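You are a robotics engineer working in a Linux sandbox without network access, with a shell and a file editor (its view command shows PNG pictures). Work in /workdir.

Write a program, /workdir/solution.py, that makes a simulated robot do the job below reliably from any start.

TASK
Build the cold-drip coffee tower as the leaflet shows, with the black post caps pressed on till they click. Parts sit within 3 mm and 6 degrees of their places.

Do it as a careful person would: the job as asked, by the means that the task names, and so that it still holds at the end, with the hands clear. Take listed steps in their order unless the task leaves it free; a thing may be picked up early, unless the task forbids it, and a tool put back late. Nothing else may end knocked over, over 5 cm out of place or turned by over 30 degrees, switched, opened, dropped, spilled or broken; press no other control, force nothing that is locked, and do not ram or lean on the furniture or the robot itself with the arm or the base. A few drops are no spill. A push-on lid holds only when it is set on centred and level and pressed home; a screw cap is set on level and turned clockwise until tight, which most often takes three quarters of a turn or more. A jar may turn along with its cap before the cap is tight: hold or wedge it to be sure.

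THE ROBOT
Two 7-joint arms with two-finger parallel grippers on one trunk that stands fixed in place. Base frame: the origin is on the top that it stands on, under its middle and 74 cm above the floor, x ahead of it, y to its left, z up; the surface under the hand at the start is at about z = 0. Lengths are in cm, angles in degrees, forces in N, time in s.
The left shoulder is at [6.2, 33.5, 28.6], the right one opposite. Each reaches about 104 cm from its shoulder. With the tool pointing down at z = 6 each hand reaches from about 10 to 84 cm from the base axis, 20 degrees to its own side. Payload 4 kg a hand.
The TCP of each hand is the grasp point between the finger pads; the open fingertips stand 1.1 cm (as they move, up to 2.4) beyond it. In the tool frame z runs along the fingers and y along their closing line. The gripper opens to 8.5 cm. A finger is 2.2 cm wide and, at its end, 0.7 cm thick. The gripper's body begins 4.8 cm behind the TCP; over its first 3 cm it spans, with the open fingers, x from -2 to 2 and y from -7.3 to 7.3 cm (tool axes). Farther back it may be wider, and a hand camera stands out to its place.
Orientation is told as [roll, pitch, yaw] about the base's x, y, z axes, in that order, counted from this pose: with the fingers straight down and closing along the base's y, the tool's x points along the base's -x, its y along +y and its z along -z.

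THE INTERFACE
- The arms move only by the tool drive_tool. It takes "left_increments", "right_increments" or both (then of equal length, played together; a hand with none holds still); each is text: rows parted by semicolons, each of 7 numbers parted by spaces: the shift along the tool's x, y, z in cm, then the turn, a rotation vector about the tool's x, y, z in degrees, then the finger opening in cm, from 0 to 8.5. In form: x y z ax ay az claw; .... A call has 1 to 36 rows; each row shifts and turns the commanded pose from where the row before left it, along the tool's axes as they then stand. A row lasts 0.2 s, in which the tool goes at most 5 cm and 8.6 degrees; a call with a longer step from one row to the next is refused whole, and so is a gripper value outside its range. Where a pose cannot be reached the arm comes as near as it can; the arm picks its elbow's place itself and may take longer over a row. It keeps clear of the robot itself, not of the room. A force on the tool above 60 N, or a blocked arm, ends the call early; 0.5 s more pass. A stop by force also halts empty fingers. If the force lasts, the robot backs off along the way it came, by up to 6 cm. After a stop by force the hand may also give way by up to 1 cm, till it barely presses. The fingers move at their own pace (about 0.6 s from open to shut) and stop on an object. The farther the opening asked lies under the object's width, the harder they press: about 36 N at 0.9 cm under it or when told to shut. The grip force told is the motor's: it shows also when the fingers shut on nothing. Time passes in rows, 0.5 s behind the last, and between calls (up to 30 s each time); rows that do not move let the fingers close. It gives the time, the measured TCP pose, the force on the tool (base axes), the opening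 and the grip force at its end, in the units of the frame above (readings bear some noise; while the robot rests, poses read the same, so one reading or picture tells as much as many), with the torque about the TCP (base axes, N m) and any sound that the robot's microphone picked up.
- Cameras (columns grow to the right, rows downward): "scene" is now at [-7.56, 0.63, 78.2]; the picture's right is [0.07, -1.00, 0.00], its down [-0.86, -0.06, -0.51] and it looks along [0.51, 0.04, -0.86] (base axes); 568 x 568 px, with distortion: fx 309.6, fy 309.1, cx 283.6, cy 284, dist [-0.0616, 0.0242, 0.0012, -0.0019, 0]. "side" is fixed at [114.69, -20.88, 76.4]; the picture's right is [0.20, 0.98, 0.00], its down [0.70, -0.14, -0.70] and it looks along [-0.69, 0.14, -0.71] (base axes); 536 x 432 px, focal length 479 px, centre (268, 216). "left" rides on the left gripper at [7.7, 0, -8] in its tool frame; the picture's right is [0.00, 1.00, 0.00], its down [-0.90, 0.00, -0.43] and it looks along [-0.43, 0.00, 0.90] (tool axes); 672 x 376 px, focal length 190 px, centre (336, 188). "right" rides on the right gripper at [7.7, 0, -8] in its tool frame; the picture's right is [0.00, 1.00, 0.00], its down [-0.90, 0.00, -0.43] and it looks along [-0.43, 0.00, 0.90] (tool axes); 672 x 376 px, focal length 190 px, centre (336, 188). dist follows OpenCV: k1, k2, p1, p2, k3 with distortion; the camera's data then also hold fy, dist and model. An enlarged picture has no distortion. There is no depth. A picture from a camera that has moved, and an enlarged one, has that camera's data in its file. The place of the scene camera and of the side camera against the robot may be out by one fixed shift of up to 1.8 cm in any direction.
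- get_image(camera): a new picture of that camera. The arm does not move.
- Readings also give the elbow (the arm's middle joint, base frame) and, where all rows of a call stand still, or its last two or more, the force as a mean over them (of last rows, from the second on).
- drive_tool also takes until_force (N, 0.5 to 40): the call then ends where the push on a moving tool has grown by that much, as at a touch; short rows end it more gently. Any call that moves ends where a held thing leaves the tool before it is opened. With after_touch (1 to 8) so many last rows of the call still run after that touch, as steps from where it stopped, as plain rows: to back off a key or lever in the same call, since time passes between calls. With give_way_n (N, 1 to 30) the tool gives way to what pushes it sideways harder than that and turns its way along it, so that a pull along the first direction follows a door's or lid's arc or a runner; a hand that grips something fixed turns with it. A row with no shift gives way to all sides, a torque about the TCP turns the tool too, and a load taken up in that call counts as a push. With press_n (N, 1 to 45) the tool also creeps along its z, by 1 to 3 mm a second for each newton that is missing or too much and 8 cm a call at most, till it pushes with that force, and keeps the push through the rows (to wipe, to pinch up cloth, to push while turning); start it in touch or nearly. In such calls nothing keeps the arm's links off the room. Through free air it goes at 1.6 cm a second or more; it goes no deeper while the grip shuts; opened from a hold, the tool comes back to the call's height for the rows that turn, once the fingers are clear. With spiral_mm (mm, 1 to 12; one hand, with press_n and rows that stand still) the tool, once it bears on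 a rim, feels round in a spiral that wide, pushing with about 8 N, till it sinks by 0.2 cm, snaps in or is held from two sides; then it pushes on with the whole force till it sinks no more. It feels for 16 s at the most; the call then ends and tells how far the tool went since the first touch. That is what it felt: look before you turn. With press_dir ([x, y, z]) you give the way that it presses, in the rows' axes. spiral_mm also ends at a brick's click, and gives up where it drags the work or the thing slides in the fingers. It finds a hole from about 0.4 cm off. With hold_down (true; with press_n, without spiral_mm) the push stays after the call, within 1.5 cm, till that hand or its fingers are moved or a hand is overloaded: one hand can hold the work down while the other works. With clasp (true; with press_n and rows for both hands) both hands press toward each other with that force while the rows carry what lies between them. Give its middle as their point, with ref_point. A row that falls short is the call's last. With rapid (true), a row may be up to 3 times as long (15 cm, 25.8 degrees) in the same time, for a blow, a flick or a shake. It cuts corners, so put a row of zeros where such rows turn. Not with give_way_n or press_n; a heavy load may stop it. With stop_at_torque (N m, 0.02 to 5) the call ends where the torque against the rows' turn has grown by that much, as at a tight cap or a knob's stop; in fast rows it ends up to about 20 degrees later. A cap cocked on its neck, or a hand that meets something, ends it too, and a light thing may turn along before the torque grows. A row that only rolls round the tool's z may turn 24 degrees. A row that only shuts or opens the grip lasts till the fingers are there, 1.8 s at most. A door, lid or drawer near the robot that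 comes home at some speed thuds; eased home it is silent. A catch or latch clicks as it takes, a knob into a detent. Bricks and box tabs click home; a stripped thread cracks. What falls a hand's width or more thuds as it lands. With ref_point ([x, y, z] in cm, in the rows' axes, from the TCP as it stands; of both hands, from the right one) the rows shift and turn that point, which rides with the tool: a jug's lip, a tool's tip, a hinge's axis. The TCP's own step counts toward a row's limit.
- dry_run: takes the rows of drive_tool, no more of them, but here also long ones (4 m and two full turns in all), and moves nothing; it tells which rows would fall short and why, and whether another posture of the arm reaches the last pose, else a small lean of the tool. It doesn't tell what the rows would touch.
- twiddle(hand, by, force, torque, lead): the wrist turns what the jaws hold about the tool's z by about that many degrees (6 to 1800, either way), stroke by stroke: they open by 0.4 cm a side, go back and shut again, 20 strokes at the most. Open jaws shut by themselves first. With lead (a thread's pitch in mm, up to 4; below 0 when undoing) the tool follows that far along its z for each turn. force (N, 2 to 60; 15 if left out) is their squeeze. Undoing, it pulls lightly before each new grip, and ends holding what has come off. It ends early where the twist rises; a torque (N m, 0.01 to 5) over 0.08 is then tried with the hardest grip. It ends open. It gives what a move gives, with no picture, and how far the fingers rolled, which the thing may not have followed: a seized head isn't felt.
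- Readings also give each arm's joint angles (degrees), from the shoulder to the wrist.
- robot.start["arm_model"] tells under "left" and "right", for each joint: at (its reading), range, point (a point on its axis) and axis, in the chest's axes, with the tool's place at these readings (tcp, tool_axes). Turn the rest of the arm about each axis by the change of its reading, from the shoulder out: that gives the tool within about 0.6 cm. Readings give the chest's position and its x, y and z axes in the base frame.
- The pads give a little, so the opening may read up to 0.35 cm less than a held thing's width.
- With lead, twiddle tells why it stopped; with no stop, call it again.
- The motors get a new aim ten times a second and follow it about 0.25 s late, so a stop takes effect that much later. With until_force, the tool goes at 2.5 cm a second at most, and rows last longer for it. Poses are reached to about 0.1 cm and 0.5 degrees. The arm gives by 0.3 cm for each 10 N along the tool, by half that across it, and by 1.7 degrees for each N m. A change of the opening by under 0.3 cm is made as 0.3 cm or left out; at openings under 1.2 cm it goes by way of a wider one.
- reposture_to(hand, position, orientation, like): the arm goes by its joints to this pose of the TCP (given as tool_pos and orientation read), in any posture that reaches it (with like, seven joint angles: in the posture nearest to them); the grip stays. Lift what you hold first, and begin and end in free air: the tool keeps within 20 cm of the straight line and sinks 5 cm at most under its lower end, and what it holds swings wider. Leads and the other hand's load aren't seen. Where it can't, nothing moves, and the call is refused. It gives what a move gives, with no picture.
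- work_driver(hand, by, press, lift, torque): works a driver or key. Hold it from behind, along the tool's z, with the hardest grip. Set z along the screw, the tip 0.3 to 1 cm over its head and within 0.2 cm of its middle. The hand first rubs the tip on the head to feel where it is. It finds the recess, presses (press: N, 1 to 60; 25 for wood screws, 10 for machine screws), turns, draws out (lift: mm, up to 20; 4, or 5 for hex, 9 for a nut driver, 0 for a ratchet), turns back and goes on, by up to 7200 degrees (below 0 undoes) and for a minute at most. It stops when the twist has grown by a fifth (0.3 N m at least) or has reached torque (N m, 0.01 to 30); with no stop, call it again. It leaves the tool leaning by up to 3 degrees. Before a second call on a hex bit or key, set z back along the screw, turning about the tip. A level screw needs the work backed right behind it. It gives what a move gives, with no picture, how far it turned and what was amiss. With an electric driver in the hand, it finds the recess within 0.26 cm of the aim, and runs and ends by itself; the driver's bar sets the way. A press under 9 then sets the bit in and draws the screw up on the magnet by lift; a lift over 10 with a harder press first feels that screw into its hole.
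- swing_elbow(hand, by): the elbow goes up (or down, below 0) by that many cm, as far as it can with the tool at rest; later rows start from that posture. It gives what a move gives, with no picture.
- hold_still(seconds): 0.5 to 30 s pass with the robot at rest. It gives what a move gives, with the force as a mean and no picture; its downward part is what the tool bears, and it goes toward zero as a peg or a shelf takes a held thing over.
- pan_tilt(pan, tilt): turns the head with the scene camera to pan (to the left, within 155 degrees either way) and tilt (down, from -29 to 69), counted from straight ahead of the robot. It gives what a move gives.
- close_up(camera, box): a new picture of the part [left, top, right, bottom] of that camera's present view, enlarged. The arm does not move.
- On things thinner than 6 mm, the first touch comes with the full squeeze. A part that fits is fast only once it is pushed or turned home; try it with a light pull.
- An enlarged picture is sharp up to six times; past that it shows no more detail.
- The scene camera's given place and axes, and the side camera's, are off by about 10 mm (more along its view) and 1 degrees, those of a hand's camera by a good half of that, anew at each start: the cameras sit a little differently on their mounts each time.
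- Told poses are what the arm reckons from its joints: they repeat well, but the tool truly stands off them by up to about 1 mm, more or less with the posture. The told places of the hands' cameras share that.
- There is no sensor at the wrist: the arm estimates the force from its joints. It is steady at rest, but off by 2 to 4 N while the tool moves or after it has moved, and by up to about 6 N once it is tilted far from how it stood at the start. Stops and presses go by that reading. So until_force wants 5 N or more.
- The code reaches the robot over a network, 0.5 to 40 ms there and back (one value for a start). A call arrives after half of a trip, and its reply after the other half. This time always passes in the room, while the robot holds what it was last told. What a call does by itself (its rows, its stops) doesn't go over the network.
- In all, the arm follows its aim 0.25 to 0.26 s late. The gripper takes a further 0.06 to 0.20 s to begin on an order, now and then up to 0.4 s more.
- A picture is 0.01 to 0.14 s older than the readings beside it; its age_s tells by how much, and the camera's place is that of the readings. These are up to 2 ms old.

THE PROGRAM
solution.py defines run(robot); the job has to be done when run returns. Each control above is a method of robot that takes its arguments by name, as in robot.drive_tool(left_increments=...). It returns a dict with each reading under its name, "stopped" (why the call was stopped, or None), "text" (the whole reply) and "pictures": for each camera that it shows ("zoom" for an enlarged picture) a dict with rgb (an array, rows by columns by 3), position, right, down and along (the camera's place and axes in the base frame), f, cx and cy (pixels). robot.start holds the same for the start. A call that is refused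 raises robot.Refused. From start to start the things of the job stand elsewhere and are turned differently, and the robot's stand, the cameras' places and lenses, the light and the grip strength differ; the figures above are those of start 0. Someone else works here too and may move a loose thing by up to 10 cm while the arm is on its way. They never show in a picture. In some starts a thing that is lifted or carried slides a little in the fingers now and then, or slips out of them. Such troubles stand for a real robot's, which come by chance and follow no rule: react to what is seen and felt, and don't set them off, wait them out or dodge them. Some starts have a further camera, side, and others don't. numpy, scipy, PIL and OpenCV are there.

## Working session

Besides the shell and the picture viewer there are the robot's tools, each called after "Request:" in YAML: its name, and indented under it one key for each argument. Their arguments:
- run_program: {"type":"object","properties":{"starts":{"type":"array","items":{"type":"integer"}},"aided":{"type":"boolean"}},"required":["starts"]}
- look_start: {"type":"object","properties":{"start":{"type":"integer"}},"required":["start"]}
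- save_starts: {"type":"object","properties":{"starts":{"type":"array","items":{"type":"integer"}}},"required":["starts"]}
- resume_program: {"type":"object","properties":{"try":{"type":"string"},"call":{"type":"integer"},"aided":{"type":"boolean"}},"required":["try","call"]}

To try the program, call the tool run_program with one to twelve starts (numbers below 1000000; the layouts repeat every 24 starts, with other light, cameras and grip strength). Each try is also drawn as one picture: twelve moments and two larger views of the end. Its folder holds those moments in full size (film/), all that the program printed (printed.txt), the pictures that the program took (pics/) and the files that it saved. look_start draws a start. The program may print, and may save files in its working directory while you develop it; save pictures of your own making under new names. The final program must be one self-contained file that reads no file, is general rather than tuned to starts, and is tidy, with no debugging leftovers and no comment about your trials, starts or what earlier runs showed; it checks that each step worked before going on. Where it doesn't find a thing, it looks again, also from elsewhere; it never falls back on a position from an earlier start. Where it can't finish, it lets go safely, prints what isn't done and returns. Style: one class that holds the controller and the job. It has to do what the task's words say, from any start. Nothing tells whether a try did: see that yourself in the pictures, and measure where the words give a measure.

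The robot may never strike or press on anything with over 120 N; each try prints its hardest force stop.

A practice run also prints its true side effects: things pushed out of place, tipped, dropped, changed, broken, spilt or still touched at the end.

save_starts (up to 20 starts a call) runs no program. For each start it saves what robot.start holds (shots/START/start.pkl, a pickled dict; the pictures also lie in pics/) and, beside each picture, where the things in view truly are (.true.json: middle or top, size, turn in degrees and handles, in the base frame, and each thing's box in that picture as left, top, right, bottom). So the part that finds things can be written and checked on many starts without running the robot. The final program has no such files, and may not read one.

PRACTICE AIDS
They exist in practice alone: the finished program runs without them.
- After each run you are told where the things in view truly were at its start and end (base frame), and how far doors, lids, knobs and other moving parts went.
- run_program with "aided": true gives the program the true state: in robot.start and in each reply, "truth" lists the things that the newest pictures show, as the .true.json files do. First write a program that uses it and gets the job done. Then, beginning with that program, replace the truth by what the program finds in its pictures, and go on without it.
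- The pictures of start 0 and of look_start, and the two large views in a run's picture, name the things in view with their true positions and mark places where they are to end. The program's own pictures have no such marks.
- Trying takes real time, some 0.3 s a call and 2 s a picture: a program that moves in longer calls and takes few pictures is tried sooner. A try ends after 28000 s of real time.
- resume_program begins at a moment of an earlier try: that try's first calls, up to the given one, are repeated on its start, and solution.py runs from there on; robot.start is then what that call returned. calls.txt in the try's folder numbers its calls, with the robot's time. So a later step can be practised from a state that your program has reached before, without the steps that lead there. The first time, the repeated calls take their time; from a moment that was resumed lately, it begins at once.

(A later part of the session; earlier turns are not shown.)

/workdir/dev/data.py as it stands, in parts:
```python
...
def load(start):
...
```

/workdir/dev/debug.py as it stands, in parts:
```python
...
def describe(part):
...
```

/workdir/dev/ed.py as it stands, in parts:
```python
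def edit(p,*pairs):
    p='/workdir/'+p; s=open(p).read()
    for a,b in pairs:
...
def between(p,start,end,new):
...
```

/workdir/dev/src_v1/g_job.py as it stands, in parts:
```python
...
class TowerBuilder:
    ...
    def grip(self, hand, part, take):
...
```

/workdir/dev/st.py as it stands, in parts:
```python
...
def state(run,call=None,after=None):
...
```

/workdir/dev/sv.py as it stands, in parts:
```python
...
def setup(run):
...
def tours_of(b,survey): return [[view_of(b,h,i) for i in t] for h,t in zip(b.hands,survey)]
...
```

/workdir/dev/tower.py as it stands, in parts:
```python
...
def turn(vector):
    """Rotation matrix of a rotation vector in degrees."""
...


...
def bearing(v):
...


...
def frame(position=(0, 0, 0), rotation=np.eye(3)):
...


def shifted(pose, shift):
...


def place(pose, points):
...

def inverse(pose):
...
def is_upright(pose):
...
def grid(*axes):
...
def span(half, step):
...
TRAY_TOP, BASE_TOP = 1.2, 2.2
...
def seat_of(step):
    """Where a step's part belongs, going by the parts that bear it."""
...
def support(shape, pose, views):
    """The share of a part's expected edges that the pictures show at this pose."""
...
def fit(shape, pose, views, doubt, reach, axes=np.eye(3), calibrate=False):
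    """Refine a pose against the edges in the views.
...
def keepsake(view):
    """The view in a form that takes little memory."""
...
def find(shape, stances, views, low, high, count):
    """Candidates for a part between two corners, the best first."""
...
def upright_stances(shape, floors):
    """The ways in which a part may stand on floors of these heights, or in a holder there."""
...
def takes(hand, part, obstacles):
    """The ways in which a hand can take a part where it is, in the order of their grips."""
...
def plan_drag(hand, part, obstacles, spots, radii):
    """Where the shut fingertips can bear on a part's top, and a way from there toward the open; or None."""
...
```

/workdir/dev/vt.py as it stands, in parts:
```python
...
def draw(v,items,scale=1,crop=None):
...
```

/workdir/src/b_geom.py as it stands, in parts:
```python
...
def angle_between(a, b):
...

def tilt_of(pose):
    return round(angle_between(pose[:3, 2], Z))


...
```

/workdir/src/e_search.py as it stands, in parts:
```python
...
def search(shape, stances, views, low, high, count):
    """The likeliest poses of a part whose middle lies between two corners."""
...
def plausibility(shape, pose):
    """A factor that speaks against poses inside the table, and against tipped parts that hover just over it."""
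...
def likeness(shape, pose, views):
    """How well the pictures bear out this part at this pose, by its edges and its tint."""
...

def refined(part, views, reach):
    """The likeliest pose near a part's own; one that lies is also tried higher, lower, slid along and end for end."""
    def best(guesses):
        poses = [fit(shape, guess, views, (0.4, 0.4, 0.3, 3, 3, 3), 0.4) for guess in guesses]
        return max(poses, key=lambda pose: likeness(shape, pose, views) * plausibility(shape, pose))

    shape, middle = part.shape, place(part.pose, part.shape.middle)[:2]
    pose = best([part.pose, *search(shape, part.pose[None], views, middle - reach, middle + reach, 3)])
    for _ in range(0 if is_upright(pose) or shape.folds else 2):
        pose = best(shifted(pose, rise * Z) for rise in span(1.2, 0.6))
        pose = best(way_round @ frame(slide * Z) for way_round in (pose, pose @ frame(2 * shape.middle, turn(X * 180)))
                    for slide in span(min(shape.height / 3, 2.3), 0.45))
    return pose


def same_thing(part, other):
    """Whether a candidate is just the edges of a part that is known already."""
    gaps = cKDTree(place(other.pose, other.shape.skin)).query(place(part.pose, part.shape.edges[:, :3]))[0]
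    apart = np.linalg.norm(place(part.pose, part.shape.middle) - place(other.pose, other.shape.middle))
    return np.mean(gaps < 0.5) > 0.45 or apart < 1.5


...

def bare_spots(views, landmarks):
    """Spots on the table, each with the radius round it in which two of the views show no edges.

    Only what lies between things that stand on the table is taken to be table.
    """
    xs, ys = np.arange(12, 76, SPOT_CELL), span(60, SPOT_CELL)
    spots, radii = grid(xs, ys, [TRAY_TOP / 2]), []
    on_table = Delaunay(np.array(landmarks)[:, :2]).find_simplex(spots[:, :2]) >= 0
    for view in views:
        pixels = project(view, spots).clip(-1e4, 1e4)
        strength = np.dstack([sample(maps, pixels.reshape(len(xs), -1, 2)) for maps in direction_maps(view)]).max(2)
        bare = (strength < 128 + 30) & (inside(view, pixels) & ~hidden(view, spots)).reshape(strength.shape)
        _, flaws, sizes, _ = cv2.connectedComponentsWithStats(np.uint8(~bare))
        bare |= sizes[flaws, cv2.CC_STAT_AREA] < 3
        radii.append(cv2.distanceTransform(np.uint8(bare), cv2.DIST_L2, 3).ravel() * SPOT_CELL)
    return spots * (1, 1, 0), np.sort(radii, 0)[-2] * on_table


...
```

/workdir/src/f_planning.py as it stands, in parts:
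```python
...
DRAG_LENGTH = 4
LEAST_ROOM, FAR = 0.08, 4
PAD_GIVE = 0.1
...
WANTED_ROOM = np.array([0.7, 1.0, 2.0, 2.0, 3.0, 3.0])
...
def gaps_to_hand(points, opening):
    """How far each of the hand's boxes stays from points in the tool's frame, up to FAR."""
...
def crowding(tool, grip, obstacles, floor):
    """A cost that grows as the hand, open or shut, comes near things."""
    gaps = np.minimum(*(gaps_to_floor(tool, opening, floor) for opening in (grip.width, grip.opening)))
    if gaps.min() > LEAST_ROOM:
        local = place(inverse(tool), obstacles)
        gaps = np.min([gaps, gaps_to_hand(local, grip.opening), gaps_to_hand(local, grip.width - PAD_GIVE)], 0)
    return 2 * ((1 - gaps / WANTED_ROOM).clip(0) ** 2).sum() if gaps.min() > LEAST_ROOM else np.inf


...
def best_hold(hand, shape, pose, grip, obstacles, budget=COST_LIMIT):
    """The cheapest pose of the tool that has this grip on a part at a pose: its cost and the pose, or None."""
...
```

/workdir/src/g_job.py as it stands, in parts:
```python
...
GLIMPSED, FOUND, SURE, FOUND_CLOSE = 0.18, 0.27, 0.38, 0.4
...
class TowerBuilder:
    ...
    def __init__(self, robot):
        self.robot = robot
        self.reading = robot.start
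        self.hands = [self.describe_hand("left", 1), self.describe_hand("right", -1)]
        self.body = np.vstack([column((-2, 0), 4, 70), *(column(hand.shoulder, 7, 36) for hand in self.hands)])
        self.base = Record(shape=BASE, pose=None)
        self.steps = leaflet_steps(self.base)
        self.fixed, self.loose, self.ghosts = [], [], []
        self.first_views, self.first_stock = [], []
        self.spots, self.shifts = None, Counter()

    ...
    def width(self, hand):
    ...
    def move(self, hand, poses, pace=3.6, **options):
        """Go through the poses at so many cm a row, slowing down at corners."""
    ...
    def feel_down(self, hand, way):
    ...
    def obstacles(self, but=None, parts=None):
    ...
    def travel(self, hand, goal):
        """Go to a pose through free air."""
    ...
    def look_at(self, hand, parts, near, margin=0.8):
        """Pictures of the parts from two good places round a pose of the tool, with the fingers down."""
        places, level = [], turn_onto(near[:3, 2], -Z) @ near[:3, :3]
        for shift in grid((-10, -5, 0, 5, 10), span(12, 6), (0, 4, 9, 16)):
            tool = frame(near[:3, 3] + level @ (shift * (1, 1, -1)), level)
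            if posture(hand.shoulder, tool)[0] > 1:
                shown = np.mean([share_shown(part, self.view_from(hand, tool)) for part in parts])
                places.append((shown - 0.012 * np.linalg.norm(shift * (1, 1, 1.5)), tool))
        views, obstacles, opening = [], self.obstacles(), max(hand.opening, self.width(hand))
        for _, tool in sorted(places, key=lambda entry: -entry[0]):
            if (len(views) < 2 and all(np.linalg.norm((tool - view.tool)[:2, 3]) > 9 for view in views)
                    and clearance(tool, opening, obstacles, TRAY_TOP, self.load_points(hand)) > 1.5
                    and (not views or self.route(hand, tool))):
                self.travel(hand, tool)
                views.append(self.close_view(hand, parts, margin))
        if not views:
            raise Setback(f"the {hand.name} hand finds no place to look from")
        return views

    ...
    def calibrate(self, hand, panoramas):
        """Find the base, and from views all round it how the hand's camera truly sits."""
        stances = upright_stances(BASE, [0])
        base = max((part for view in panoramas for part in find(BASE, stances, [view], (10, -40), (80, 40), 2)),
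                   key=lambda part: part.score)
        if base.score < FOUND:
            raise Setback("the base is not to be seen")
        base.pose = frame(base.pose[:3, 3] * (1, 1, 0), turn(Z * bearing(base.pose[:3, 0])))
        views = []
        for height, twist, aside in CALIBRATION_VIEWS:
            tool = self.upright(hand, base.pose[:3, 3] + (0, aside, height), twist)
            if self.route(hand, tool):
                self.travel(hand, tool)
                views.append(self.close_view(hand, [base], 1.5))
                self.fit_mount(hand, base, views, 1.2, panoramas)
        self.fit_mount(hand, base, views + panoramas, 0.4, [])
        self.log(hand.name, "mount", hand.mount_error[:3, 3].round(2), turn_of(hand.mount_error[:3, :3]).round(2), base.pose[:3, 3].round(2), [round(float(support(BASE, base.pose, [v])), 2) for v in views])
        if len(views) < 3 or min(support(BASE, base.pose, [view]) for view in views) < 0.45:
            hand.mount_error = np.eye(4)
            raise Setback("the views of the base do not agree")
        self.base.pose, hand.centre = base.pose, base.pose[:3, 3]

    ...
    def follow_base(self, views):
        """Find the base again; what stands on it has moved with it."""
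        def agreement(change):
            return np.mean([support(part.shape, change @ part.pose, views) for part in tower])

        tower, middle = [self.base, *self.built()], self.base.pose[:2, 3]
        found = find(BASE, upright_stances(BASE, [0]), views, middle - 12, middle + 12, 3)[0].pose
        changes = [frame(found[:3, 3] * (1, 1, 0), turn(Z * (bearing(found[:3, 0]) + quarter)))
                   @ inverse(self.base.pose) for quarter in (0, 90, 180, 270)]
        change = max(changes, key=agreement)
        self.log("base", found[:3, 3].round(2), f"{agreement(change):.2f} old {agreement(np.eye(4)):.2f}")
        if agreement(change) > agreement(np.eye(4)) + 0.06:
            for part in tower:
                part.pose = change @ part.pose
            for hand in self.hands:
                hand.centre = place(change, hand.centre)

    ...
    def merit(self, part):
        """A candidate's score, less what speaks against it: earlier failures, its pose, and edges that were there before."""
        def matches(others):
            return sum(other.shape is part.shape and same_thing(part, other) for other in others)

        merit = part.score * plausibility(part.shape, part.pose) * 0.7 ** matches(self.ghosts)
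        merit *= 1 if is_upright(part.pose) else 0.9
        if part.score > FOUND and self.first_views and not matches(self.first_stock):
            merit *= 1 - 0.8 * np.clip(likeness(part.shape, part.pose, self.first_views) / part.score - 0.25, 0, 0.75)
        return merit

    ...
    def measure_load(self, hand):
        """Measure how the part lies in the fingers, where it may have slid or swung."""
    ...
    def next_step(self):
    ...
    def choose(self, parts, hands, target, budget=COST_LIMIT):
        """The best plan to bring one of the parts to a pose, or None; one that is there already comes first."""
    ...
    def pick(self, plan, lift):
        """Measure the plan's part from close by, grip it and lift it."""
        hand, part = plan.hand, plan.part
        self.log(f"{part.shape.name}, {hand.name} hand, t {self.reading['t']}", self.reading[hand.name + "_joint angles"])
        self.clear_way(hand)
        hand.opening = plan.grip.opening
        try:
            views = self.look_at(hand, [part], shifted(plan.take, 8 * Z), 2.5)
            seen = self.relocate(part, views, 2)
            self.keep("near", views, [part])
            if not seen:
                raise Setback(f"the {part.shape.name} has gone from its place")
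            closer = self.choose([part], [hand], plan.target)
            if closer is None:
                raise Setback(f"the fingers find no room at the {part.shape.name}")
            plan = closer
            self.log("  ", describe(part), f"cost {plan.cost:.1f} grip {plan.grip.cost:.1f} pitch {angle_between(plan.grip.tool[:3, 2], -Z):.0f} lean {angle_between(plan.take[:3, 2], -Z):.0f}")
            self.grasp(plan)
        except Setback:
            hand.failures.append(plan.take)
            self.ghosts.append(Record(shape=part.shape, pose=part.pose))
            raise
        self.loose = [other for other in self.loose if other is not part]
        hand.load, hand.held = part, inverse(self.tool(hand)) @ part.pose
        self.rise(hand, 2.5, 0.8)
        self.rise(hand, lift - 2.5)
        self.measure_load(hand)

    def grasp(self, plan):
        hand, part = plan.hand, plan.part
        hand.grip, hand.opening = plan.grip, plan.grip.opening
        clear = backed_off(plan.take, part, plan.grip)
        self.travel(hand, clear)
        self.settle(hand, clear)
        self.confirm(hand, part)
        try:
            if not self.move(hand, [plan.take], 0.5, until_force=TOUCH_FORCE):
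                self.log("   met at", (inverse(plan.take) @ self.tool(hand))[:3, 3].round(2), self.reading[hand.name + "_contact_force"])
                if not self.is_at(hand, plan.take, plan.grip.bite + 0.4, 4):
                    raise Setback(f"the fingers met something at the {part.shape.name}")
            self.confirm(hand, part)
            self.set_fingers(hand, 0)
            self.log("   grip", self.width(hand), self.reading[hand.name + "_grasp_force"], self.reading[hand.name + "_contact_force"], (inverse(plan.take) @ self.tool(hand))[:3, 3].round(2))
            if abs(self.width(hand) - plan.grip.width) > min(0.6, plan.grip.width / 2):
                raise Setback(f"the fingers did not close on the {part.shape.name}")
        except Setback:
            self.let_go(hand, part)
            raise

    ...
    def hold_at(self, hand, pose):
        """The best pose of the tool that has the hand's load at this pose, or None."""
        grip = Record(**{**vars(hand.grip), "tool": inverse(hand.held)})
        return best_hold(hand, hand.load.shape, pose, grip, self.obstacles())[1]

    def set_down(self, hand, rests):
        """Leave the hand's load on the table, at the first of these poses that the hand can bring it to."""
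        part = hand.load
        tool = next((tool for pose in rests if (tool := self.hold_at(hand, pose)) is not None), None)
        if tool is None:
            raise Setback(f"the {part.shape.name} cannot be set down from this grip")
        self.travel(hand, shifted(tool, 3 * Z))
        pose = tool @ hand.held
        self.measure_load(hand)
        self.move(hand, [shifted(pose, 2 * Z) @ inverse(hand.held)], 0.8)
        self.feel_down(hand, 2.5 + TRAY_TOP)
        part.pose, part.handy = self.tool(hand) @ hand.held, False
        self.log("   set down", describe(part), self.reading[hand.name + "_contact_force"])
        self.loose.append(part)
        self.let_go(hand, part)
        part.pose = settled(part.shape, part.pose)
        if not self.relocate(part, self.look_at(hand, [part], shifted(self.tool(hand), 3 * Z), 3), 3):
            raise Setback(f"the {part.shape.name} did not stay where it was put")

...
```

```bash
cd /workdir; sed -n 280,298p src/g_job.py; cat dev/debug.py; cat dev/g17.py; cat dev/sv.py
```

```text
            self.unfold(hand)
        tours = []
        for hand in self.hands:
            tours.append(self.tour(hand, attempt))
            self.calibrate(hand, tours[-1])
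            self.park(hand)
        stances = upright_stances(LEAFLET, [0])
        sheet = max((part for views in tours for part in find(LEAFLET, stances, views, (0, -45), (60, 45), 4)),
                    key=lambda part: part.score)
        self.log("leaflet", describe(sheet), f"{sheet.score:.2f}")
        self.fixed = [self.base, sheet] if sheet.score > FOUND else [self.base]
        self.take_stock(tours, 14)
        self.first_views = [keepsake(view) for views in tours for view in views]
        self.first_stock = [Record(**vars(part)) for part in self.loose]
        self.fixed += [Record(shape=COLLAR, pose=part.pose)
                       for part in self.loose if part.shape is WALNUT_POST and is_upright(part.pose)]

    def survey(self, attempt):
        """Look the table over anew."""
import build, pickle, traceback, time, os, json
import tower
from tower import *
from vt import draw
np.set_printoptions(suppress=True,linewidth=170)
def describe(part):
    return f"{part.shape.name} {place(part.pose, part.shape.middle).round(2)} tilt {angle_between(part.pose[:3, 2], Z):.1f}"
tower.describe=describe
SHAPES={v.name:v for v in vars(tower).values() if isinstance(v,Record) and hasattr(v,'skin')}
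class P(pickle.Pickler):
    def persistent_id(self,o): return o.name if isinstance(o,Record) and hasattr(o,'skin') else None
class U(pickle.Unpickler):
    def persistent_load(self,k): return SHAPES[k]
class Counting:
    def __init__(s,r): s.r=r; s.calls=0; s.start=r.start; s.Refused=r.Refused; s.truth=[]; s.base=None; s.note(r.start)
    def note(s,r):
        if r.get('truth'):
            t=r['truth']; s.truth=t['things'] if isinstance(t,dict) else t
            s.base=next((x for x in s.truth if 'tower base' in x['name']),s.base)
    def __getattr__(s,k):
        f=getattr(s.r,k)
        def g(**kw):
            s.calls+=1; r=f(**kw); s.note(r); return r
        return g
class Debug(TowerBuilder):
    n=0
    def log(self,*w):
        with open('log.txt','a') as f: print(*w,file=f)
    def log_stock(self,c):
        self.cands=c; T=[]
        if hasattr(self.robot,'r'):
            T=self.robot.get_image(camera='scene').get('truth') or []
            T=T['things'] if isinstance(T,dict) else T
            pickle.dump(T,open(f'truth{self.robot.calls}.pkl','wb'))
        self.log('stock',len(self.loose),'of',sum(not s.part for s in self.steps),'spots',[int((self.spots[1]>r).sum()/16) for r in (3,5,7)])
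        for p in self.loose:
            m=place(p.pose,p.shape.middle); ts=[t for t in T if t['name'].endswith(p.shape.name)]
            t=min(ts,key=lambda t:np.linalg.norm(t['centre']-m),default=None)
            bad=t is not None and np.linalg.norm(t['centre']-m)>(2.2 if p.shape.folds else .6) and p.shape is not CAP
            fresh=self.first_stock and not any(q.shape is p.shape and np.abs(q.pose-p.pose)[:3,2:].max()<.4 for q in self.first_stock)
            if bad or fresh or p.merit<SURE or not is_upright(p.pose):
                rival=max([q.merit for q in c if q.shape is p.shape and not any(same_thing(q,o) for o in self.loose+self.built())],default=0)
                self.log('   S','BAD' if bad else '',describe(p),f'score {p.score:.2f} merit {p.merit:.2f} rival {rival:.2f}',*([[(t['centre'],t['tilt']) for t in ts]] if bad else []))
        for name in Counter(s.shape.name for s in self.steps if not s.part)-Counter(p.shape.name for p in self.loose):
            self.log('   S MISSING',name,[(t['centre'],t['tilt']) for t in T if t['name'].endswith(name)])
    # practice drops
    def pick(self,plan,lift):
        self.arm=None
        cfg=json.load(open('/workdir/dev/drops.json')) if os.path.exists('/workdir/dev/drops.json') else {}
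        name=plan.part.shape.name
        if self.dropped[name]<cfg.get('most',1) and self.rng.random()<cfg.get(name,0): self.arm=[plan.hand,int(self.rng.integers(3,cfg.get('rows',32)))]
        super().pick(plan,lift)
    def drive(self,hand,rows,**o):
        a=getattr(self,'arm',None)
        if a and hand is a[0] and hand.load is not None and not o and hand.opening==0:
            if a[1]>=len(rows): a[1]-=len(rows)
            else:
                self.arm=None; k=min(a[1],31); rows=list(rows[:k+4])+[np.zeros(6)]*4; w=min(self.width(hand)+1.2,8.5)
                text='; '.join(' '.join(f'{v:.4f}' for v in (*r,0 if i<k else w)) for i,r in enumerate(rows[:36]))
                self.robot.drive_tool(**{hand.name+'_increments':text})
                self.reading=self.robot.drive_tool(**{hand.name+'_increments':'; '.join(['0 0 0 0 0 0 0']*3)})
                self.reading['stopped']='practice drop'; self.dropped[hand.load.shape.name]+=1
                self.log('DROP',hand.load.shape.name,self.tool(hand)[:3,3].round(0),'width',self.width(hand))
                return False
        return super().drive(hand,rows,**o)
    def log_reply(self,options):
        r=self.reading
        if 'spiral_mm' in options: self.log('   SPIRAL',[l[:260] for l in r['text'].split('\n') if 'spiral' in l or 'felt' in l or 'touch' in l])
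        if os.path.exists('/workdir/dev/watch.txt'):
            name,stop=open('/workdir/dev/watch.txt').read().strip().split(',')
            q=self.robot.r.get_image(camera='scene')
            self.log('WATCH',self.robot.calls,r['right_tool_pos'],r['right_orientation'],[(t['centre'],t['tilt']) for t in q['truth'] if t['name']==name and t['tilt']>0])
            if self.robot.calls>int(stop): raise KeyError('stop')
        if r['stopped'] and 'as much as was asked' not in r['stopped']: self.log('stopped:',r['stopped'])
        for l in r['text'].split('\n'):
            if any(w in l for w in ('sound','click','thud','heard')): self.log('   SOUND',l[:200],[k for k in r if 'sound' in k or 'hear' in k])
    def log_held(self,hand,best,score,view):
        if best is None: self.log('   held NOT SEEN'); best=self.tool(hand)@hand.held
        new=inverse(self.tool(hand))@best
        self.log(f"   held {score:.2f} w {self.width(hand)} foot",(new-hand.held)[:3,3].round(2),"turn",turn_of((new@inverse(hand.held))[:3,:3]).round(1))
        self.keep("held",[view],[Record(shape=hand.load.shape,pose=best)])
    def log_truth(self,hand,part):
        m=place(part.pose,part.shape.middle); r=self.robot
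        if r.truth and r.base:
            t=min(r.truth,key=lambda x:np.linalg.norm(np.array(x['centre'])-m))
            self.log('   TRUE',t['name'],'|',hand.name,(np.array(t['centre'])-r.base['centre'])[:2].round(2),t['centre'][2],t['tilt'],'own',(m-hand.centre)[:2].round(2))
    def take_stock(self,*a):
        import fcntl
        with open(f'/tmp/stock{os.getpid()%2}.lock','w') as f:
            fcntl.flock(f,fcntl.LOCK_EX); super().take_stock(*a)
    def keep(self,tag,views,parts):
        os.makedirs('dbg',exist_ok=True)
        for v in views:
            self.n+=1; cv2.imwrite(f'dbg/{self.n:03d}_{tag}_{parts[0].shape.name.replace(" ","")}.jpg',draw(v,[(p.shape,p.pose) for p in parts])[...,::-1])
    def checkpoint(self,troubled):
        os.makedirs('state',exist_ok=True)
        self.log(f'@call {self.robot.calls} troubled {troubled} real {time.time()-self.t0:.0f}')
        with open(f'state/{self.robot.calls}.pkl','wb') as f: P(f).dump({k:v for k,v in vars(self).items() if k not in('robot','cands','tours','first_views')})
        if self.first_views and not os.path.exists('state/first.pk'): pickle.dump(self.first_views,open('state/first.pk','wb'))
def run(robot):
    t=time.time(); robot=Counting(robot)
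    if robot.start['t']>0:
        path=open('/workdir/dev/resume.txt').read().strip()
        b=Debug.__new__(Debug); vars(b).update(U(open(path,'rb')).load()); b.robot=robot; b.first_views=pickle.load(open(os.path.dirname(path)+'/first.pk','rb')); robot.calls=int(os.path.basename(path)[:-4])
    else: b=Debug(robot); b.dropped=Counter(); b.rng=np.random.default_rng(int(robot.start['pictures']['scene']['rgb'].sum()))
    b.t0=t
    try: b.build()
    except Exception: print(traceback.format_exc()[-900:])
    print('built',sum(bool(s.part) for s in b.steps),'real %.0f s'%(time.time()-t))
from st import *
b=state('024_start16',after='no post cap is in'); part=[p for p in b.loose if p.shape is CAP][0]
print([describe(p) for p in b.fixed[:2]],describe(part),part.pose[:3,2].round(2))
obs=b.obstacles(but=part)
for h in b.hands:
    print(h.name,[round(w.cost,1) for w in takes(h,part,obs)][:5],plan_drag(h,part,obs,*b.spots))
cv2.imwrite('/workdir/pics/m1.png',top_view(b,[(place(part.pose,part.shape.skin),(0,160,255))])[200:,250:800])
# recorded surveys of a run, as views
from debug import *
import glob
class Fake: pass
class Quiet(Debug):
    def log(self,*w): pass
    def keep(self,*a): pass
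def recorded(run):
    """list of surveys; each is [left panoramas, right panoramas] of file lists; plus the calibration pictures"""
    fs=sorted(glob.glob(f'/workdir/runs/{run}/pics/*_zoom.json'),key=lambda f:int(os.path.basename(f).split('_')[0]))
    J=[json.load(open(f)) for f in fs]; items=[]; k=0
    while k<len(fs):
        if k+5<len(fs) and all(np.allclose(J[k]['position'],J[k+i]['position'],atol=0.3) for i in range(6)) and J[k]['cx']>900 and J[k+2]['cx']<0:
            items.append(('pan',fs[k:k+6],J[k])); k+=6
        else: items.append(('one',[fs[k]],J[k])); k+=1
    return items
def picture(item):
    ims=[cv2.imread(f[:-4]+'png')[...,::-1] for f in item[1]]
    return np.vstack([np.hstack(ims[:3]),np.hstack(ims[3:])]) if len(ims)>1 else ims[0]
def view_of(b,hand,item,dist=None):
    j=item[2]; cam=b.told_camera(j); tool=cam@inverse(hand.mount); rgb=picture(item)
    v=make_view(cam@hand.mount_error,j['f'],(j['cx'],j['cy']),rgb.shape[1::-1],tool,8.5)
    return with_picture(v,rgb,dist or tool[2,3]+8)
def setup(run):
    r=Fake(); r.start=pickle.load(open('/workdir/shots/0/start.pkl','rb')); b=Quiet(r)
    items=recorded(run); groups=[]
    for it in items:
        if not groups or groups[-1][0][0]!=it[0]: groups.append([])
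        groups[-1].append(it)
    cache=f'/workdir/runs/{run}/cal.pkl'
    if not os.path.exists(cache):
        for hand,pans,cal in zip(b.hands,groups[0:4:2],groups[1:4:2]):
            P_=[view_of(b,hand,i) for i in pans]
            base=max((p for v in P_ for p in find(BASE,upright_stances(BASE,[0]),[v],(10,-40),(80,40),2)),key=lambda p:p.score)
            base.pose=frame(base.pose[:3,3]*(1,1,0),turn(Z*bearing(base.pose[:3,0]))); views=[]
            for it in cal[:5]:
                views.append(view_of(b,hand,it,30)); b.fit_mount(hand,base,views,1.2,P_)
            b.fit_mount(hand,base,views+P_,0.4,[])
        pickle.dump((base.pose,[h.mount_error for h in b.hands]),open(cache,'wb'))
    b.base.pose,errs=pickle.load(open(cache,'rb')); b.fixed=[b.base]
    for h,e in zip(b.hands,errs): h.mount_error=e; h.centre=b.base.pose[:3,3]
    surveys=[[groups[0],groups[2]]]
    for g in groups[4:]:
        if g[0][0]=='pan':
            last=1
            for i in g:
                side=int(i[2]['position'][1]<=-3 or (last==1 and i[2]['position'][1]<10 and i is not g[0]))
                if last==1 and side==0: surveys.append([[],[]])
                surveys[-1][side].append(i); last=side
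    return b,surveys
def tours_of(b,survey): return [[view_of(b,h,i) for i in t] for h,t in zip(b.hands,survey)]
if __name__=='__main__':
    import sys
    for run in sys.argv[1:]:
        b,S=setup(run); print(run,b.base.pose[:3,3].round(2),[[len(t) for t in s] for s in S],flush=True)
```

```bash
cd /workdir; cp -r src dev/src_v4; cat > dev/e30.py <<'EOF'
from ed import *
edit('src/g_job.py',
('''        self.loose = [other for other in self.loose if other is not part]
        hand.load, hand.held = part, inverse(self.tool(hand)) @ part.pose
''','''        self.loose = [other for other in self.loose if other is not part]
        hand.load, hand.held = part, inverse(self.tool(hand)) @ plan.take @ inverse(plan.grip.tool)
'''),
('''        return best_hold(hand, hand.load.shape, pose, grip, self.obstacles())[1]
''','''        return best_hold(hand, hand.load.shape, pose, grip, self.obstacles(), np.inf)[1]
'''),
('''        tool = next((tool for pose in rests if (tool := self.hold_at(hand, pose)) is not None), None)
''','''        tools = (self.hold_at(hand, shifted(pose, hover * Z)) for hover in (0.6, 2.5) for pose in rests)
        tool = next((tool for tool in tools if tool is not None), None)
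'''),
('''        self.travel(hand, shifted(tool, 3 * Z))
        pose = tool @ hand.held
        self.measure_load(hand)
        self.move(hand, [shifted(pose, 2 * Z) @ inverse(hand.held)], 0.8)
        self.feel_down(hand, 2.5 + TRAY_TOP)
''','''        self.travel(hand, shifted(tool, 2.5 * Z))
        pose = shifted(tool @ hand.held, 1.5 * Z)
        self.measure_load(hand)
        self.move(hand, [pose @ inverse(hand.held)], 0.8)
        self.feel_down(hand, place(pose, part.shape.skin)[:, 2].min() + 0.5)
'''),
('''        views, obstacles, opening = [], self.obstacles(), max(hand.opening, self.width(hand))
        for _, tool in sorted(places, key=lambda entry: -entry[0]):
            if (len(views) < 2 and all(np.linalg.norm((tool - view.tool)[:2, 3]) > 9 for view in views)
''','''        views, obstacles, opening = [], self.obstacles(), max(hand.opening, self.width(hand))
        for _, tool in sorted(places, key=lambda entry: -entry[0]):
            baselines = [np.cross((tool - view.tool)[:3, 3] * (1, 1, 0), parts[0].pose[:3, 2]) for view in views]
            if (len(views) < 2 and all(np.linalg.norm(baseline) > 9 for baseline in baselines)
'''),
('plan.grip.bite + 0.4, 4','plan.grip.bite + 0.1, 4'),
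('''        self.first_views, self.first_stock = [], []''','''        self.first_tours, self.first_stock = [], []'''),
('''        self.first_views = [keepsake(view) for views in tours for view in views]''','''        self.first_tours = [[keepsake(view) for view in views] for views in tours]'''),
('''        if part.score > FOUND and self.first_views and not matches(self.first_stock):
            merit *= 1 - 0.8 * np.clip(likeness(part.shape, part.pose, self.first_views) / part.score - 0.25, 0, 0.75)
''','''        if part.score > FOUND and self.first_tours and not matches(self.first_stock):
            before = max(likeness(part.shape, part.pose, views) for views in self.first_tours)
            merit *= 1 - np.clip(before / part.score - 0.25, 0, 0.85)
'''),
)
edit('src/f_planning.py',
('''    if gaps.min() > LEAST_ROOM:
        local = place(inverse(tool), obstacles)
        gaps = np.min([gaps, gaps_to_hand(local, grip.opening), gaps_to_hand(local, grip.width - PAD_GIVE)], 0)
    return 2 * ((1 - gaps / WANTED_ROOM).clip(0) ** 2).sum() if gaps.min() > LEAST_ROOM else np.inf
''','''    if gaps.min() < LEAST_ROOM:
        return np.inf
    local = place(inverse(tool), obstacles)
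    near = np.minimum(gaps_to_hand(local, grip.opening), gaps_to_hand(local, grip.width - PAD_GIVE))
    pinch = 10 * max(TIGHT_ROOM / near.min() - 1, 0) if near.all() else np.inf
    return pinch + 2 * ((1 - np.minimum(gaps, near) / WANTED_ROOM).clip(0) ** 2).sum()
'''),
('LEAST_ROOM, FAR = 0.08, 4','LEAST_ROOM, TIGHT_ROOM, FAR = 0.08, 0.25, 4'))
between('src/e_search.py','def refined(','def same_thing(','''def refined(part, views, reach):
    """The likeliest pose near a part's own; one that lies is also tried higher, lower, slid along and end for end."""
    def worth(pose):
        return likeness(shape, pose, views) * plausibility(shape, pose)

    def best(guesses):
        return max((fit(shape, guess, views, (0.4, 0.4, 0.3, 3, 3, 3), 0.4) for guess in guesses), key=worth)

    shape, middle = part.shape, place(part.pose, part.shape.middle)[:2]
    pose = best([part.pose, *search(shape, part.pose[None], views, middle - reach, middle + reach, 3)])
    for _ in range(0 if is_upright(pose) or shape.folds else 2):
        pose = best(shifted(pose, rise * Z) for rise in span(1.2, 0.6))
        pose, flipped = (best(way_round @ frame(slide * Z) for slide in span(min(shape.height / 3, 2.3), 0.45))
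                         for way_round in (pose, pose @ frame(2 * shape.middle, turn(X * 180))))
        pose = flipped if worth(flipped) > 1.04 * worth(pose) else pose
    return pose


''')
edit('dev/debug.py',("'first_views')})","'first_tours')})"),("if self.first_views and not os.path.exists('state/first.pk'): pickle.dump(self.first_views,","if self.first_tours and not os.path.exists('state/first.pk'): pickle.dump(self.first_tours,"),
("b.first_views=pickle.load(open(os.path.dirname(path)+'/first.pk','rb'));","F=pickle.load(open(os.path.dirname(path)+'/first.pk','rb')); b.first_tours=F if isinstance(F[0],list) else [F[:4],F[4:]];"))
EOF
cd dev; python3 e30.py; grep -n "first_views" *.py ../src/* | grep -v "^e[0-9]" | cut -c1-120; cd ..; grep -h "^leaflet" runs/02[2-4]*/log.txt; cat dev/ts.py
```

```text
g11.py:13:    b=state(run,call); b.first_views=pickle.load(open(f'/workdir/runs/{run}/state/first.pk','rb')); b0,S=setup
g11.py:14:    T=tours_of(b,S[k]) if False else tours_of(b0,S[k]); first=[keepsake(v) for t in tours_of(b0,S[0]) for v in
g5.py:7:T=tours_of(b,S[0]); b.take_stock(T,14); b.first_views=[keepsake(v) for vs in T for v in vs]; b.first_stock=[Reco
g9.py:4:    b=state(run,after=msg); b.first_views=pickle.load(open(f'/workdir/runs/{run}/state/first.pk','rb')); b0,S=se
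tower.py:1010:        self.first_views, self.first_stock = [], []
tower.py:1269:        self.first_views = [keepsake(view) for views in tours for view in views]
tower.py:1346:        if part.score > FOUND and self.first_views and not matches(self.first_stock):
tower.py:1347:            merit *= 1 - 0.8 * np.clip(likeness(part.shape, part.pose, self.first_views) / part.score - 0.
leaflet leaflet [30.69 -2.07 13.28] tilt 0.3 0.72
leaflet leaflet [27.43 -4.42 13.33] tilt 0.0 0.70
leaflet leaflet [29.92  1.99 13.29] tilt 0.2 0.72
leaflet leaflet [28.45 -1.74 13.27] tilt 0.3 0.74
leaflet leaflet [28.62 -3.92 13.47] tilt 2.8 0.56
leaflet leaflet [29.47 -3.43 13.29] tilt 0.2 0.75
leaflet leaflet [26.39 -3.58 13.25] tilt 0.3 0.75
leaflet leaflet [30.3  -2.03 12.67] tilt 0.9 0.53
leaflet leaflet [25.59 -4.77 13.28] tilt 0.2 0.75
leaflet leaflet [29.07 -4.18 13.34] tilt 0.2 0.74
leaflet leaflet [31.72 -3.85 13.29] tilt 0.2 0.74
leaflet leaflet [29.49 -3.42 13.31] tilt 0.1 0.76
leaflet leaflet [28.5  -3.35 13.29] tilt 0.1 0.66
leaflet leaflet [28.88  4.49 13.27] tilt 0.2 0.59
leaflet leaflet [26.32 -2.46 13.34] tilt 0.2 0.70
leaflet leaflet [27.82 -3.3  13.29] tilt 0.3 0.73
leaflet leaflet [25.97 -4.44 13.29] tilt 2.9 0.53
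leaflet leaflet [29.64 -4.99 13.26] tilt 1.6 0.58
leaflet leaflet [29.8   2.27 13.29] tilt 0.1 0.70
leaflet leaflet [27.26 -3.89 13.31] tilt 0.2 0.73
leaflet leaflet [28.02 -3.17 13.34] tilt 0.3 0.71
# offline stock-taking test
from debug import *
from data import load,V
from t4 import NAMES,cal
import sys
class Fake: pass
class Q(Debug):
    def log(self,*w): pass
for s in map(int,sys.argv[1:]):
    D,T=load(s); t=time.time()
    st=pickle.load(open(f'/workdir/shots/{s}/start.pkl','rb')); r=Fake(); r.start=st
    b=Q(r); tb=[x for x in T if 'base' in x['name']][0]
    b.base.pose=frame((*tb['centre'][:2],0),turn(Z*(tb['yaw']+90))); b.fixed=[b.base]
    tours=[[V(p,cal[s,h]) for p in D[h].pans] for h in ('left','right')]
    b.take_stock(tours,14)
    out=[]
    for p in b.loose:
        e=min(np.linalg.norm(place(p.pose,p.shape.middle)-x['centre']) for x in T if NAMES.get(x['name']) is p.shape)
        if (e>0.5 and not p.shape.folds and not (p.shape is CAP and e<7)) or e>2.2 and p.shape is not CAP: out.append('BAD '+describe(p)+f' {p.score:.2f} e {e:.1f}')
        elif p.merit<0.45: out.append(f"{p.shape.name} {p.merit:.2f}")
    fake=[]
    for sh in SHAPES.values():
        if sh.handles:
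            c=[p for p in b.cands if p.shape is sh and not any(same_thing(p,q) for q in b.loose)]
            m=max(c,key=lambda p:p.merit,default=None)
            if m and m.merit>0.3: fake.append(f"{sh.name} {m.merit:.2f}")
    out.append('FALSE: '+', '.join(fake))
    print(s,len(b.loose),f'{time.time()-t:.0f}s',' | '.join(out),flush=True)
```

```bash
cd /workdir/dev; cat > g19.py <<'EOF'
from st import *
import sys
def standing(pose): return frame(pose[:3,3]*(1,1,0),turn(Z*bearing(pose[:3,0])))
for run in sys.argv[1:]:
    b,S=setup(run); T=tours_of(b,S[0]); t=time.time()
    sheet=max((p for views in T for p in find(LEAFLET,upright_stances(LEAFLET,[0]),views,(0,-45),(60,45),4)),key=lambda p:p.score)
    E=sum(T,[])
    poses=[fit(LEAFLET,standing(sheet.pose)@frame(k*X),E,(0.5,0.5,0.1,0.3,0.3,2),0.45) for k in span(4,0.5)]
    sc=[max(likeness(LEAFLET,p,v) for v in T) for p in poses]; p=poses[int(np.argmax(sc))]
    print(run,describe(sheet),f'{sheet.score:.2f} yaw {bearing(sheet.pose[:3,0]):.1f}','->',describe(Record(shape=LEAFLET,pose=p)),f'{max(sc):.2f} yaw {bearing(p[:3,0]):.1f}',np.round(sc,2),f'{time.time()-t:.0f}s',flush=True)
EOF
grep -l "^leaflet.*0\.5[0-9]$" ../runs/02[2-4]*/log.txt; R=$(grep -l "^leaflet.*0\.5[0-9]$" ../runs/02[2-4]*/log.txt | cut -d/ -f3); python3 g19.py $R 024_start9
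```

```text
../runs/022_start18/log.txt
../runs/023_start1/log.txt
../runs/023_start8/log.txt
../runs/024_start16/log.txt
../runs/024_start19/log.txt
022_start18 leaflet [28.61 -3.91 13.46] tilt 2.9 0.57 yaw -1.8 -> leaflet [28.95 -4.03 13.2 ] tilt 0.2 0.66 yaw -1.7 [0.12 0.13 0.14 0.21 0.22 0.34 0.42 0.66 0.66 0.44 0.31 0.14 0.09 0.09 0.11 0.11 0.11] 7s
023_start1 leaflet [30.46 -2.21 13.09] tilt 1.5 0.56 yaw -0.7 -> leaflet [30.71 -2.14 13.29] tilt 0.2 0.69 yaw -1.4 [0.1  0.12 0.14 0.15 0.2  0.3  0.34 0.52 0.52 0.69 0.27 0.2  0.17 0.1  0.11 0.11 0.1 ] 7s
023_start8 leaflet [28.88  4.5  13.27] tilt 0.2 0.58 yaw -0.9 -> leaflet [28.94  4.57 13.32] tilt 0.1 0.58 yaw -0.9 [0.13 0.13 0.13 0.12 0.21 0.26 0.3  0.49 0.58 0.48 0.38 0.18 0.15 0.08 0.07 0.09 0.09] 7s
024_start16 leaflet [25.95 -4.43 13.29] tilt 2.9 0.54 yaw 1.3 -> leaflet [26.59 -3.53 12.94] tilt 0.1 0.57 yaw 1.8 [0.1  0.11 0.18 0.21 0.25 0.29 0.41 0.51 0.56 0.57 0.34 0.19 0.11 0.09 0.09 0.1  0.1 ] 7s
024_start19 leaflet [29.64 -4.99 13.25] tilt 1.6 0.58 yaw -3.8 -> leaflet [29.83 -5.11 13.23] tilt 0.2 0.62 yaw -3.2 [0.11 0.11 0.17 0.17 0.18 0.27 0.42 0.45 0.49 0.62 0.23 0.25 0.16 0.08 0.09 0.09 0.09] 7s
024_start9 leaflet [28.02 -3.17 13.34] tilt 0.3 0.71 yaw 4.5 -> leaflet [28.05 -3.19 13.31] tilt 0.1 0.69 yaw 4.4 [0.11 0.12 0.18 0.2  0.21 0.27 0.39 0.53 0.69 0.55 0.42 0.17 0.15 0.08 0.08 0.09 0.09] 9s
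```

```bash
cd /workdir/dev; cat > g20.py <<'EOF'
from st import *
def standing(pose): return frame(pose[:3,3]*(1,1,0),turn(Z*bearing(pose[:3,0])))
run='024_start16'
b,S=setup(run); T=tours_of(b,S[0]); E=sum(T,[])
sheet=max((p for views in T for p in find(LEAFLET,upright_stances(LEAFLET,[0]),views,(0,-45),(60,45),4)),key=lambda p:p.score)
poses=[fit(LEAFLET,standing(sheet.pose)@frame((a,c,0)),E,(0.5,0.5,0.05,0.2,0.2,2),0.45) for a,c in grid(span(2,0.5),span(2,1))]
sc=[max(likeness(LEAFLET,p,v) for v in T) for p in poses]; p=poses[int(np.argmax(sc))]
print(describe(Record(shape=LEAFLET,pose=p)),max(sc),bearing(p[:3,0]),[[round(support(LEAFLET,p,[v]),2) for v in t] for t in T])
ims=[draw(v,[(LEAFLET,p)])[...,::-1] for v in (T[0][1],T[0][2],T[1][1],T[1][2])]
cv2.imwrite('/workdir/pics/m1.png',cv2.resize(np.vstack([np.hstack(ims[:2]),np.hstack(ims[2:])]),None,fx=0.48,fy=0.48,interpolation=cv2.INTER_AREA))
EOF
python3 g20.py
```

```text
leaflet [26.43 -3.54 13.24] tilt 0.2 0.7132949536639588 1.7616691802925368 [[0.0, np.float64(0.79), np.float64(0.65), np.float64(0.71)], [0.0, np.float64(0.73), np.float64(0.62), np.float64(0.71)]]
```

View /workdir/pics/m1.png

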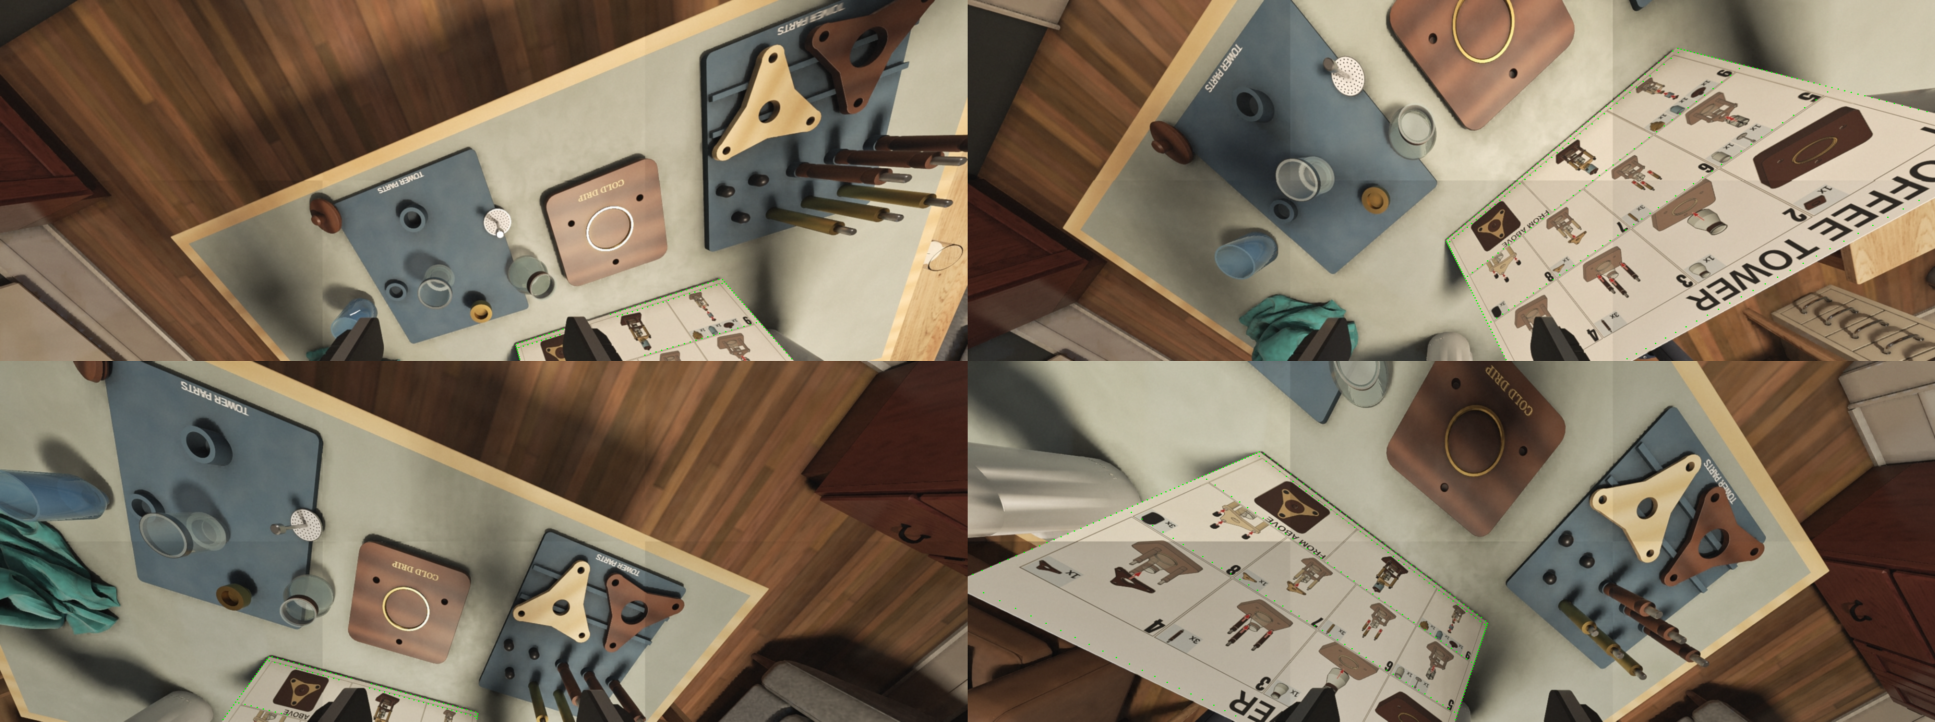

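```bash
cd /workdir/dev; cat > e31.py <<'EOF'
from ed import *
edit('src/b_geom.py',('''def tilt_of(pose):''','''def standing(pose, yaw=0):
    """The pose set upright on the table, and turned by a further yaw."""
    return frame(pose[:3, 3] * (1, 1, 0), turn(Z * (bearing(pose[:3, 0]) + yaw)))


def tilt_of(pose):'''))
edit('src/e_search.py',('''def bare_spots(''','''def find_leaflet(tours):
    """The leaflet, from each hand's panoramas; its parallel rules call for several starts of the fit."""
    stances = upright_stances(LEAFLET, [0])
    sheet = max((part for views in tours for part in find(LEAFLET, stances, views, (0, -45), (60, 45), 4)),
                key=lambda part: part.score)
    poses = [fit(LEAFLET, standing(sheet.pose) @ frame(shift), sum(tours, []), (0.5, 0.5, 0.05, 0.2, 0.2, 2), 0.45)
             for shift in grid(span(1.5, 0.5), span(2, 1), [0])]
    sheet.pose = max(poses, key=lambda pose: support(LEAFLET, pose, sum(tours, [])))
    return sheet


def bare_spots('''))
edit('src/g_job.py',('''        stances = upright_stances(LEAFLET, [0])
        sheet = max((part for views in tours for part in find(LEAFLET, stances, views, (0, -45), (60, 45), 4)),
                    key=lambda part: part.score)
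''','''        sheet = find_leaflet(tours)
'''),
('''        base.pose = frame(base.pose[:3, 3] * (1, 1, 0), turn(Z * bearing(base.pose[:3, 0])))
''','''        base.pose = standing(base.pose)
'''),
('''        changes = [frame(found[:3, 3] * (1, 1, 0), turn(Z * (bearing(found[:3, 0]) + quarter)))
                   @ inverse(self.base.pose) for quarter in (0, 90, 180, 270)]
''','''        changes = [standing(found, quarter) @ inverse(self.base.pose) for quarter in (0, 90, 180, 270)]
'''))
EOF
python3 e31.py; cat > g17.py <<'EOF'
from st import *
b0,S=setup('024_start16'); sheet=find_leaflet(tours_of(b0,S[0]))
b=state('024_start16',after='no post cap is in'); part=[p for p in b.loose if p.shape is CAP][0]; b.fixed[1]=sheet
print([describe(p) for p in b.fixed[:2]],describe(part),part.pose[:3,2].round(2))
obs=b.obstacles(but=part)
print('gap',cKDTree(obs).query(place(part.pose,part.shape.skin))[0].min())
for h in b.hands:
    d=plan_drag(h,part,obs,*b.spots)
    print(h.name,[round(w.cost,1) for w in takes(h,part,obs)][:5],d and (d.cost,d.way,angle_between(d.tool[:3,2],-Z)))
print(b.choose([part],b.hands,seat_of(b.next_step())) is not None)
EOF
python3 g17.py
```

```text
['base [45.31 -5.04  1.28] tilt 0.2', 'leaflet [26.41 -3.54 13.25] tilt 0.2'] post cap [ 25.48 -21.55   0.92] tilt 77.8 [0.97 0.09 0.21]
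gap 0.1443916259383276
left [] None
right [] None
False
```

```bash
cd /workdir/runs/024_start16; ls *.pkl; python3 - <<'EOF'
import pickle,glob
for f in sorted(glob.glob('truth*.pkl'),key=lambda f:int(f[5:-4])):
    T=pickle.load(open(f,'rb'))
    print(f,[(t['name'],t['centre'],t.get('tilt'),t.get('yaw')) for t in T if 'leaflet' in t['name'] or ('cap' in t['name'] and t['centre'][2]<20 and t['tilt']>5)])
EOF
grep -n "post cap" log.txt | tail -30 | cut -c1-200
```

```text
cal.pkl
truth1003.pkl
truth1076.pkl
truth1135.pkl
truth1196.pkl
truth1257.pkl
truth1316.pkl
truth1375.pkl
truth1436.pkl
truth1495.pkl
truth163.pkl
truth365.pkl
truth492.pkl
truth563.pkl
truth680.pkl
truth83.pkl
truth83.pkl []
truth163.pkl []
truth365.pkl []
truth492.pkl []
truth563.pkl []
truth680.pkl []
truth1003.pkl []
truth1076.pkl []
truth1135.pkl []
truth1196.pkl []
truth1257.pkl []
truth1316.pkl []
truth1375.pkl []
truth1436.pkl []
truth1495.pkl []
359:   post cap [ 45.04 -28.96   2.3 ] tilt 0.7 cost 1.9 grip 0.0 pitch 0 lean 1
373:   check post cap [0.07 0.01 0.09] tilt 0.6
374:   TRUE post cap | right [3.2 5.9] 24.8 0 own [3.11 5.84]
376:post cap, right hand, t 1158.6 [13.2, 31.3, -28.3, 63.7, 14.3, 88.3, 68.6]
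378:   post cap [ 45.06 -23.99   2.35] tilt 0.3 cost 1.5 grip 0.0 pitch 0 lean 0
396:   check post cap [ 0.02 -0.    0.05] tilt 0.7
399:post cap, right hand, t 1201.3 [1.4, 12.8, -32.7, 89.4, 6.8, 80.0, 62.0]
401:   post cap [ 39.55 -26.45   2.28] tilt 0.3 cost 2.4 grip 0.0 pitch 0 lean 0
407:DROP post cap [ 40. -25.  30.] width 0.0
412:   S  post cap [ 31.33 -22.81   0.84] tilt 87.6 score 0.57 merit 0.51 rival 0.25
415:shift to post cap [56.  18.5  2.1] tilt 90.0
416:post cap, left hand, t 1248.7 [-0.9, 11.3, 19.7, 80.9, -3.8, 88.6, 4.3]
418:   post cap [ 31.4  -22.74   0.81] tilt 90.9 cost 12.6 grip 9.6 pitch 105 lean 14
424:SETBACK the post cap is not in the fingers 1295.8
429:   S  post cap [ 25.48 -21.55   0.92] tilt 77.8 score 0.55 merit 0.50 rival 0.37
431:SETBACK no post cap is in sight and reach 1330.8
435:   S  post cap [ 25.41 -21.58   0.87] tilt 92.6 score 0.64 merit 0.58 rival 0.31
438:SETBACK no post cap is in sight and reach 1390.6
442:   S  post cap [ 25.46 -21.59   0.88] tilt 90.7 score 0.68 merit 0.61 rival 0.28
445:SETBACK no post cap is in sight and reach 1451.5
450:   S  post cap [ 25.47 -21.56   0.82] tilt 87.4 score 0.52 merit 0.47 rival 0.29
452:SETBACK no post cap is in sight and reach 1515.7
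456:   S  post cap [ 25.48 -21.57   0.94] tilt 89.8 score 0.69 merit 0.62 rival 0.26
459:SETBACK no post cap is in sight and reach 1578.0
463:   S  post cap [ 25.42 -21.57   0.81] tilt 91.1 score 0.62 merit 0.56 rival 0.31
466:SETBACK no post cap is in sight and reach 1636.1
470:   S  post cap [ 25.47 -21.6    0.83] tilt 88.1 score 0.59 merit 0.54 rival 0.32
473:SETBACK no post cap is in sight and reach 1700.9
477:   S  post cap [ 25.46 -21.57   0.93] tilt 90.2 score 0.69 merit 0.62 rival 0.33
480:SETBACK no post cap is in sight and reach 1760.5
```

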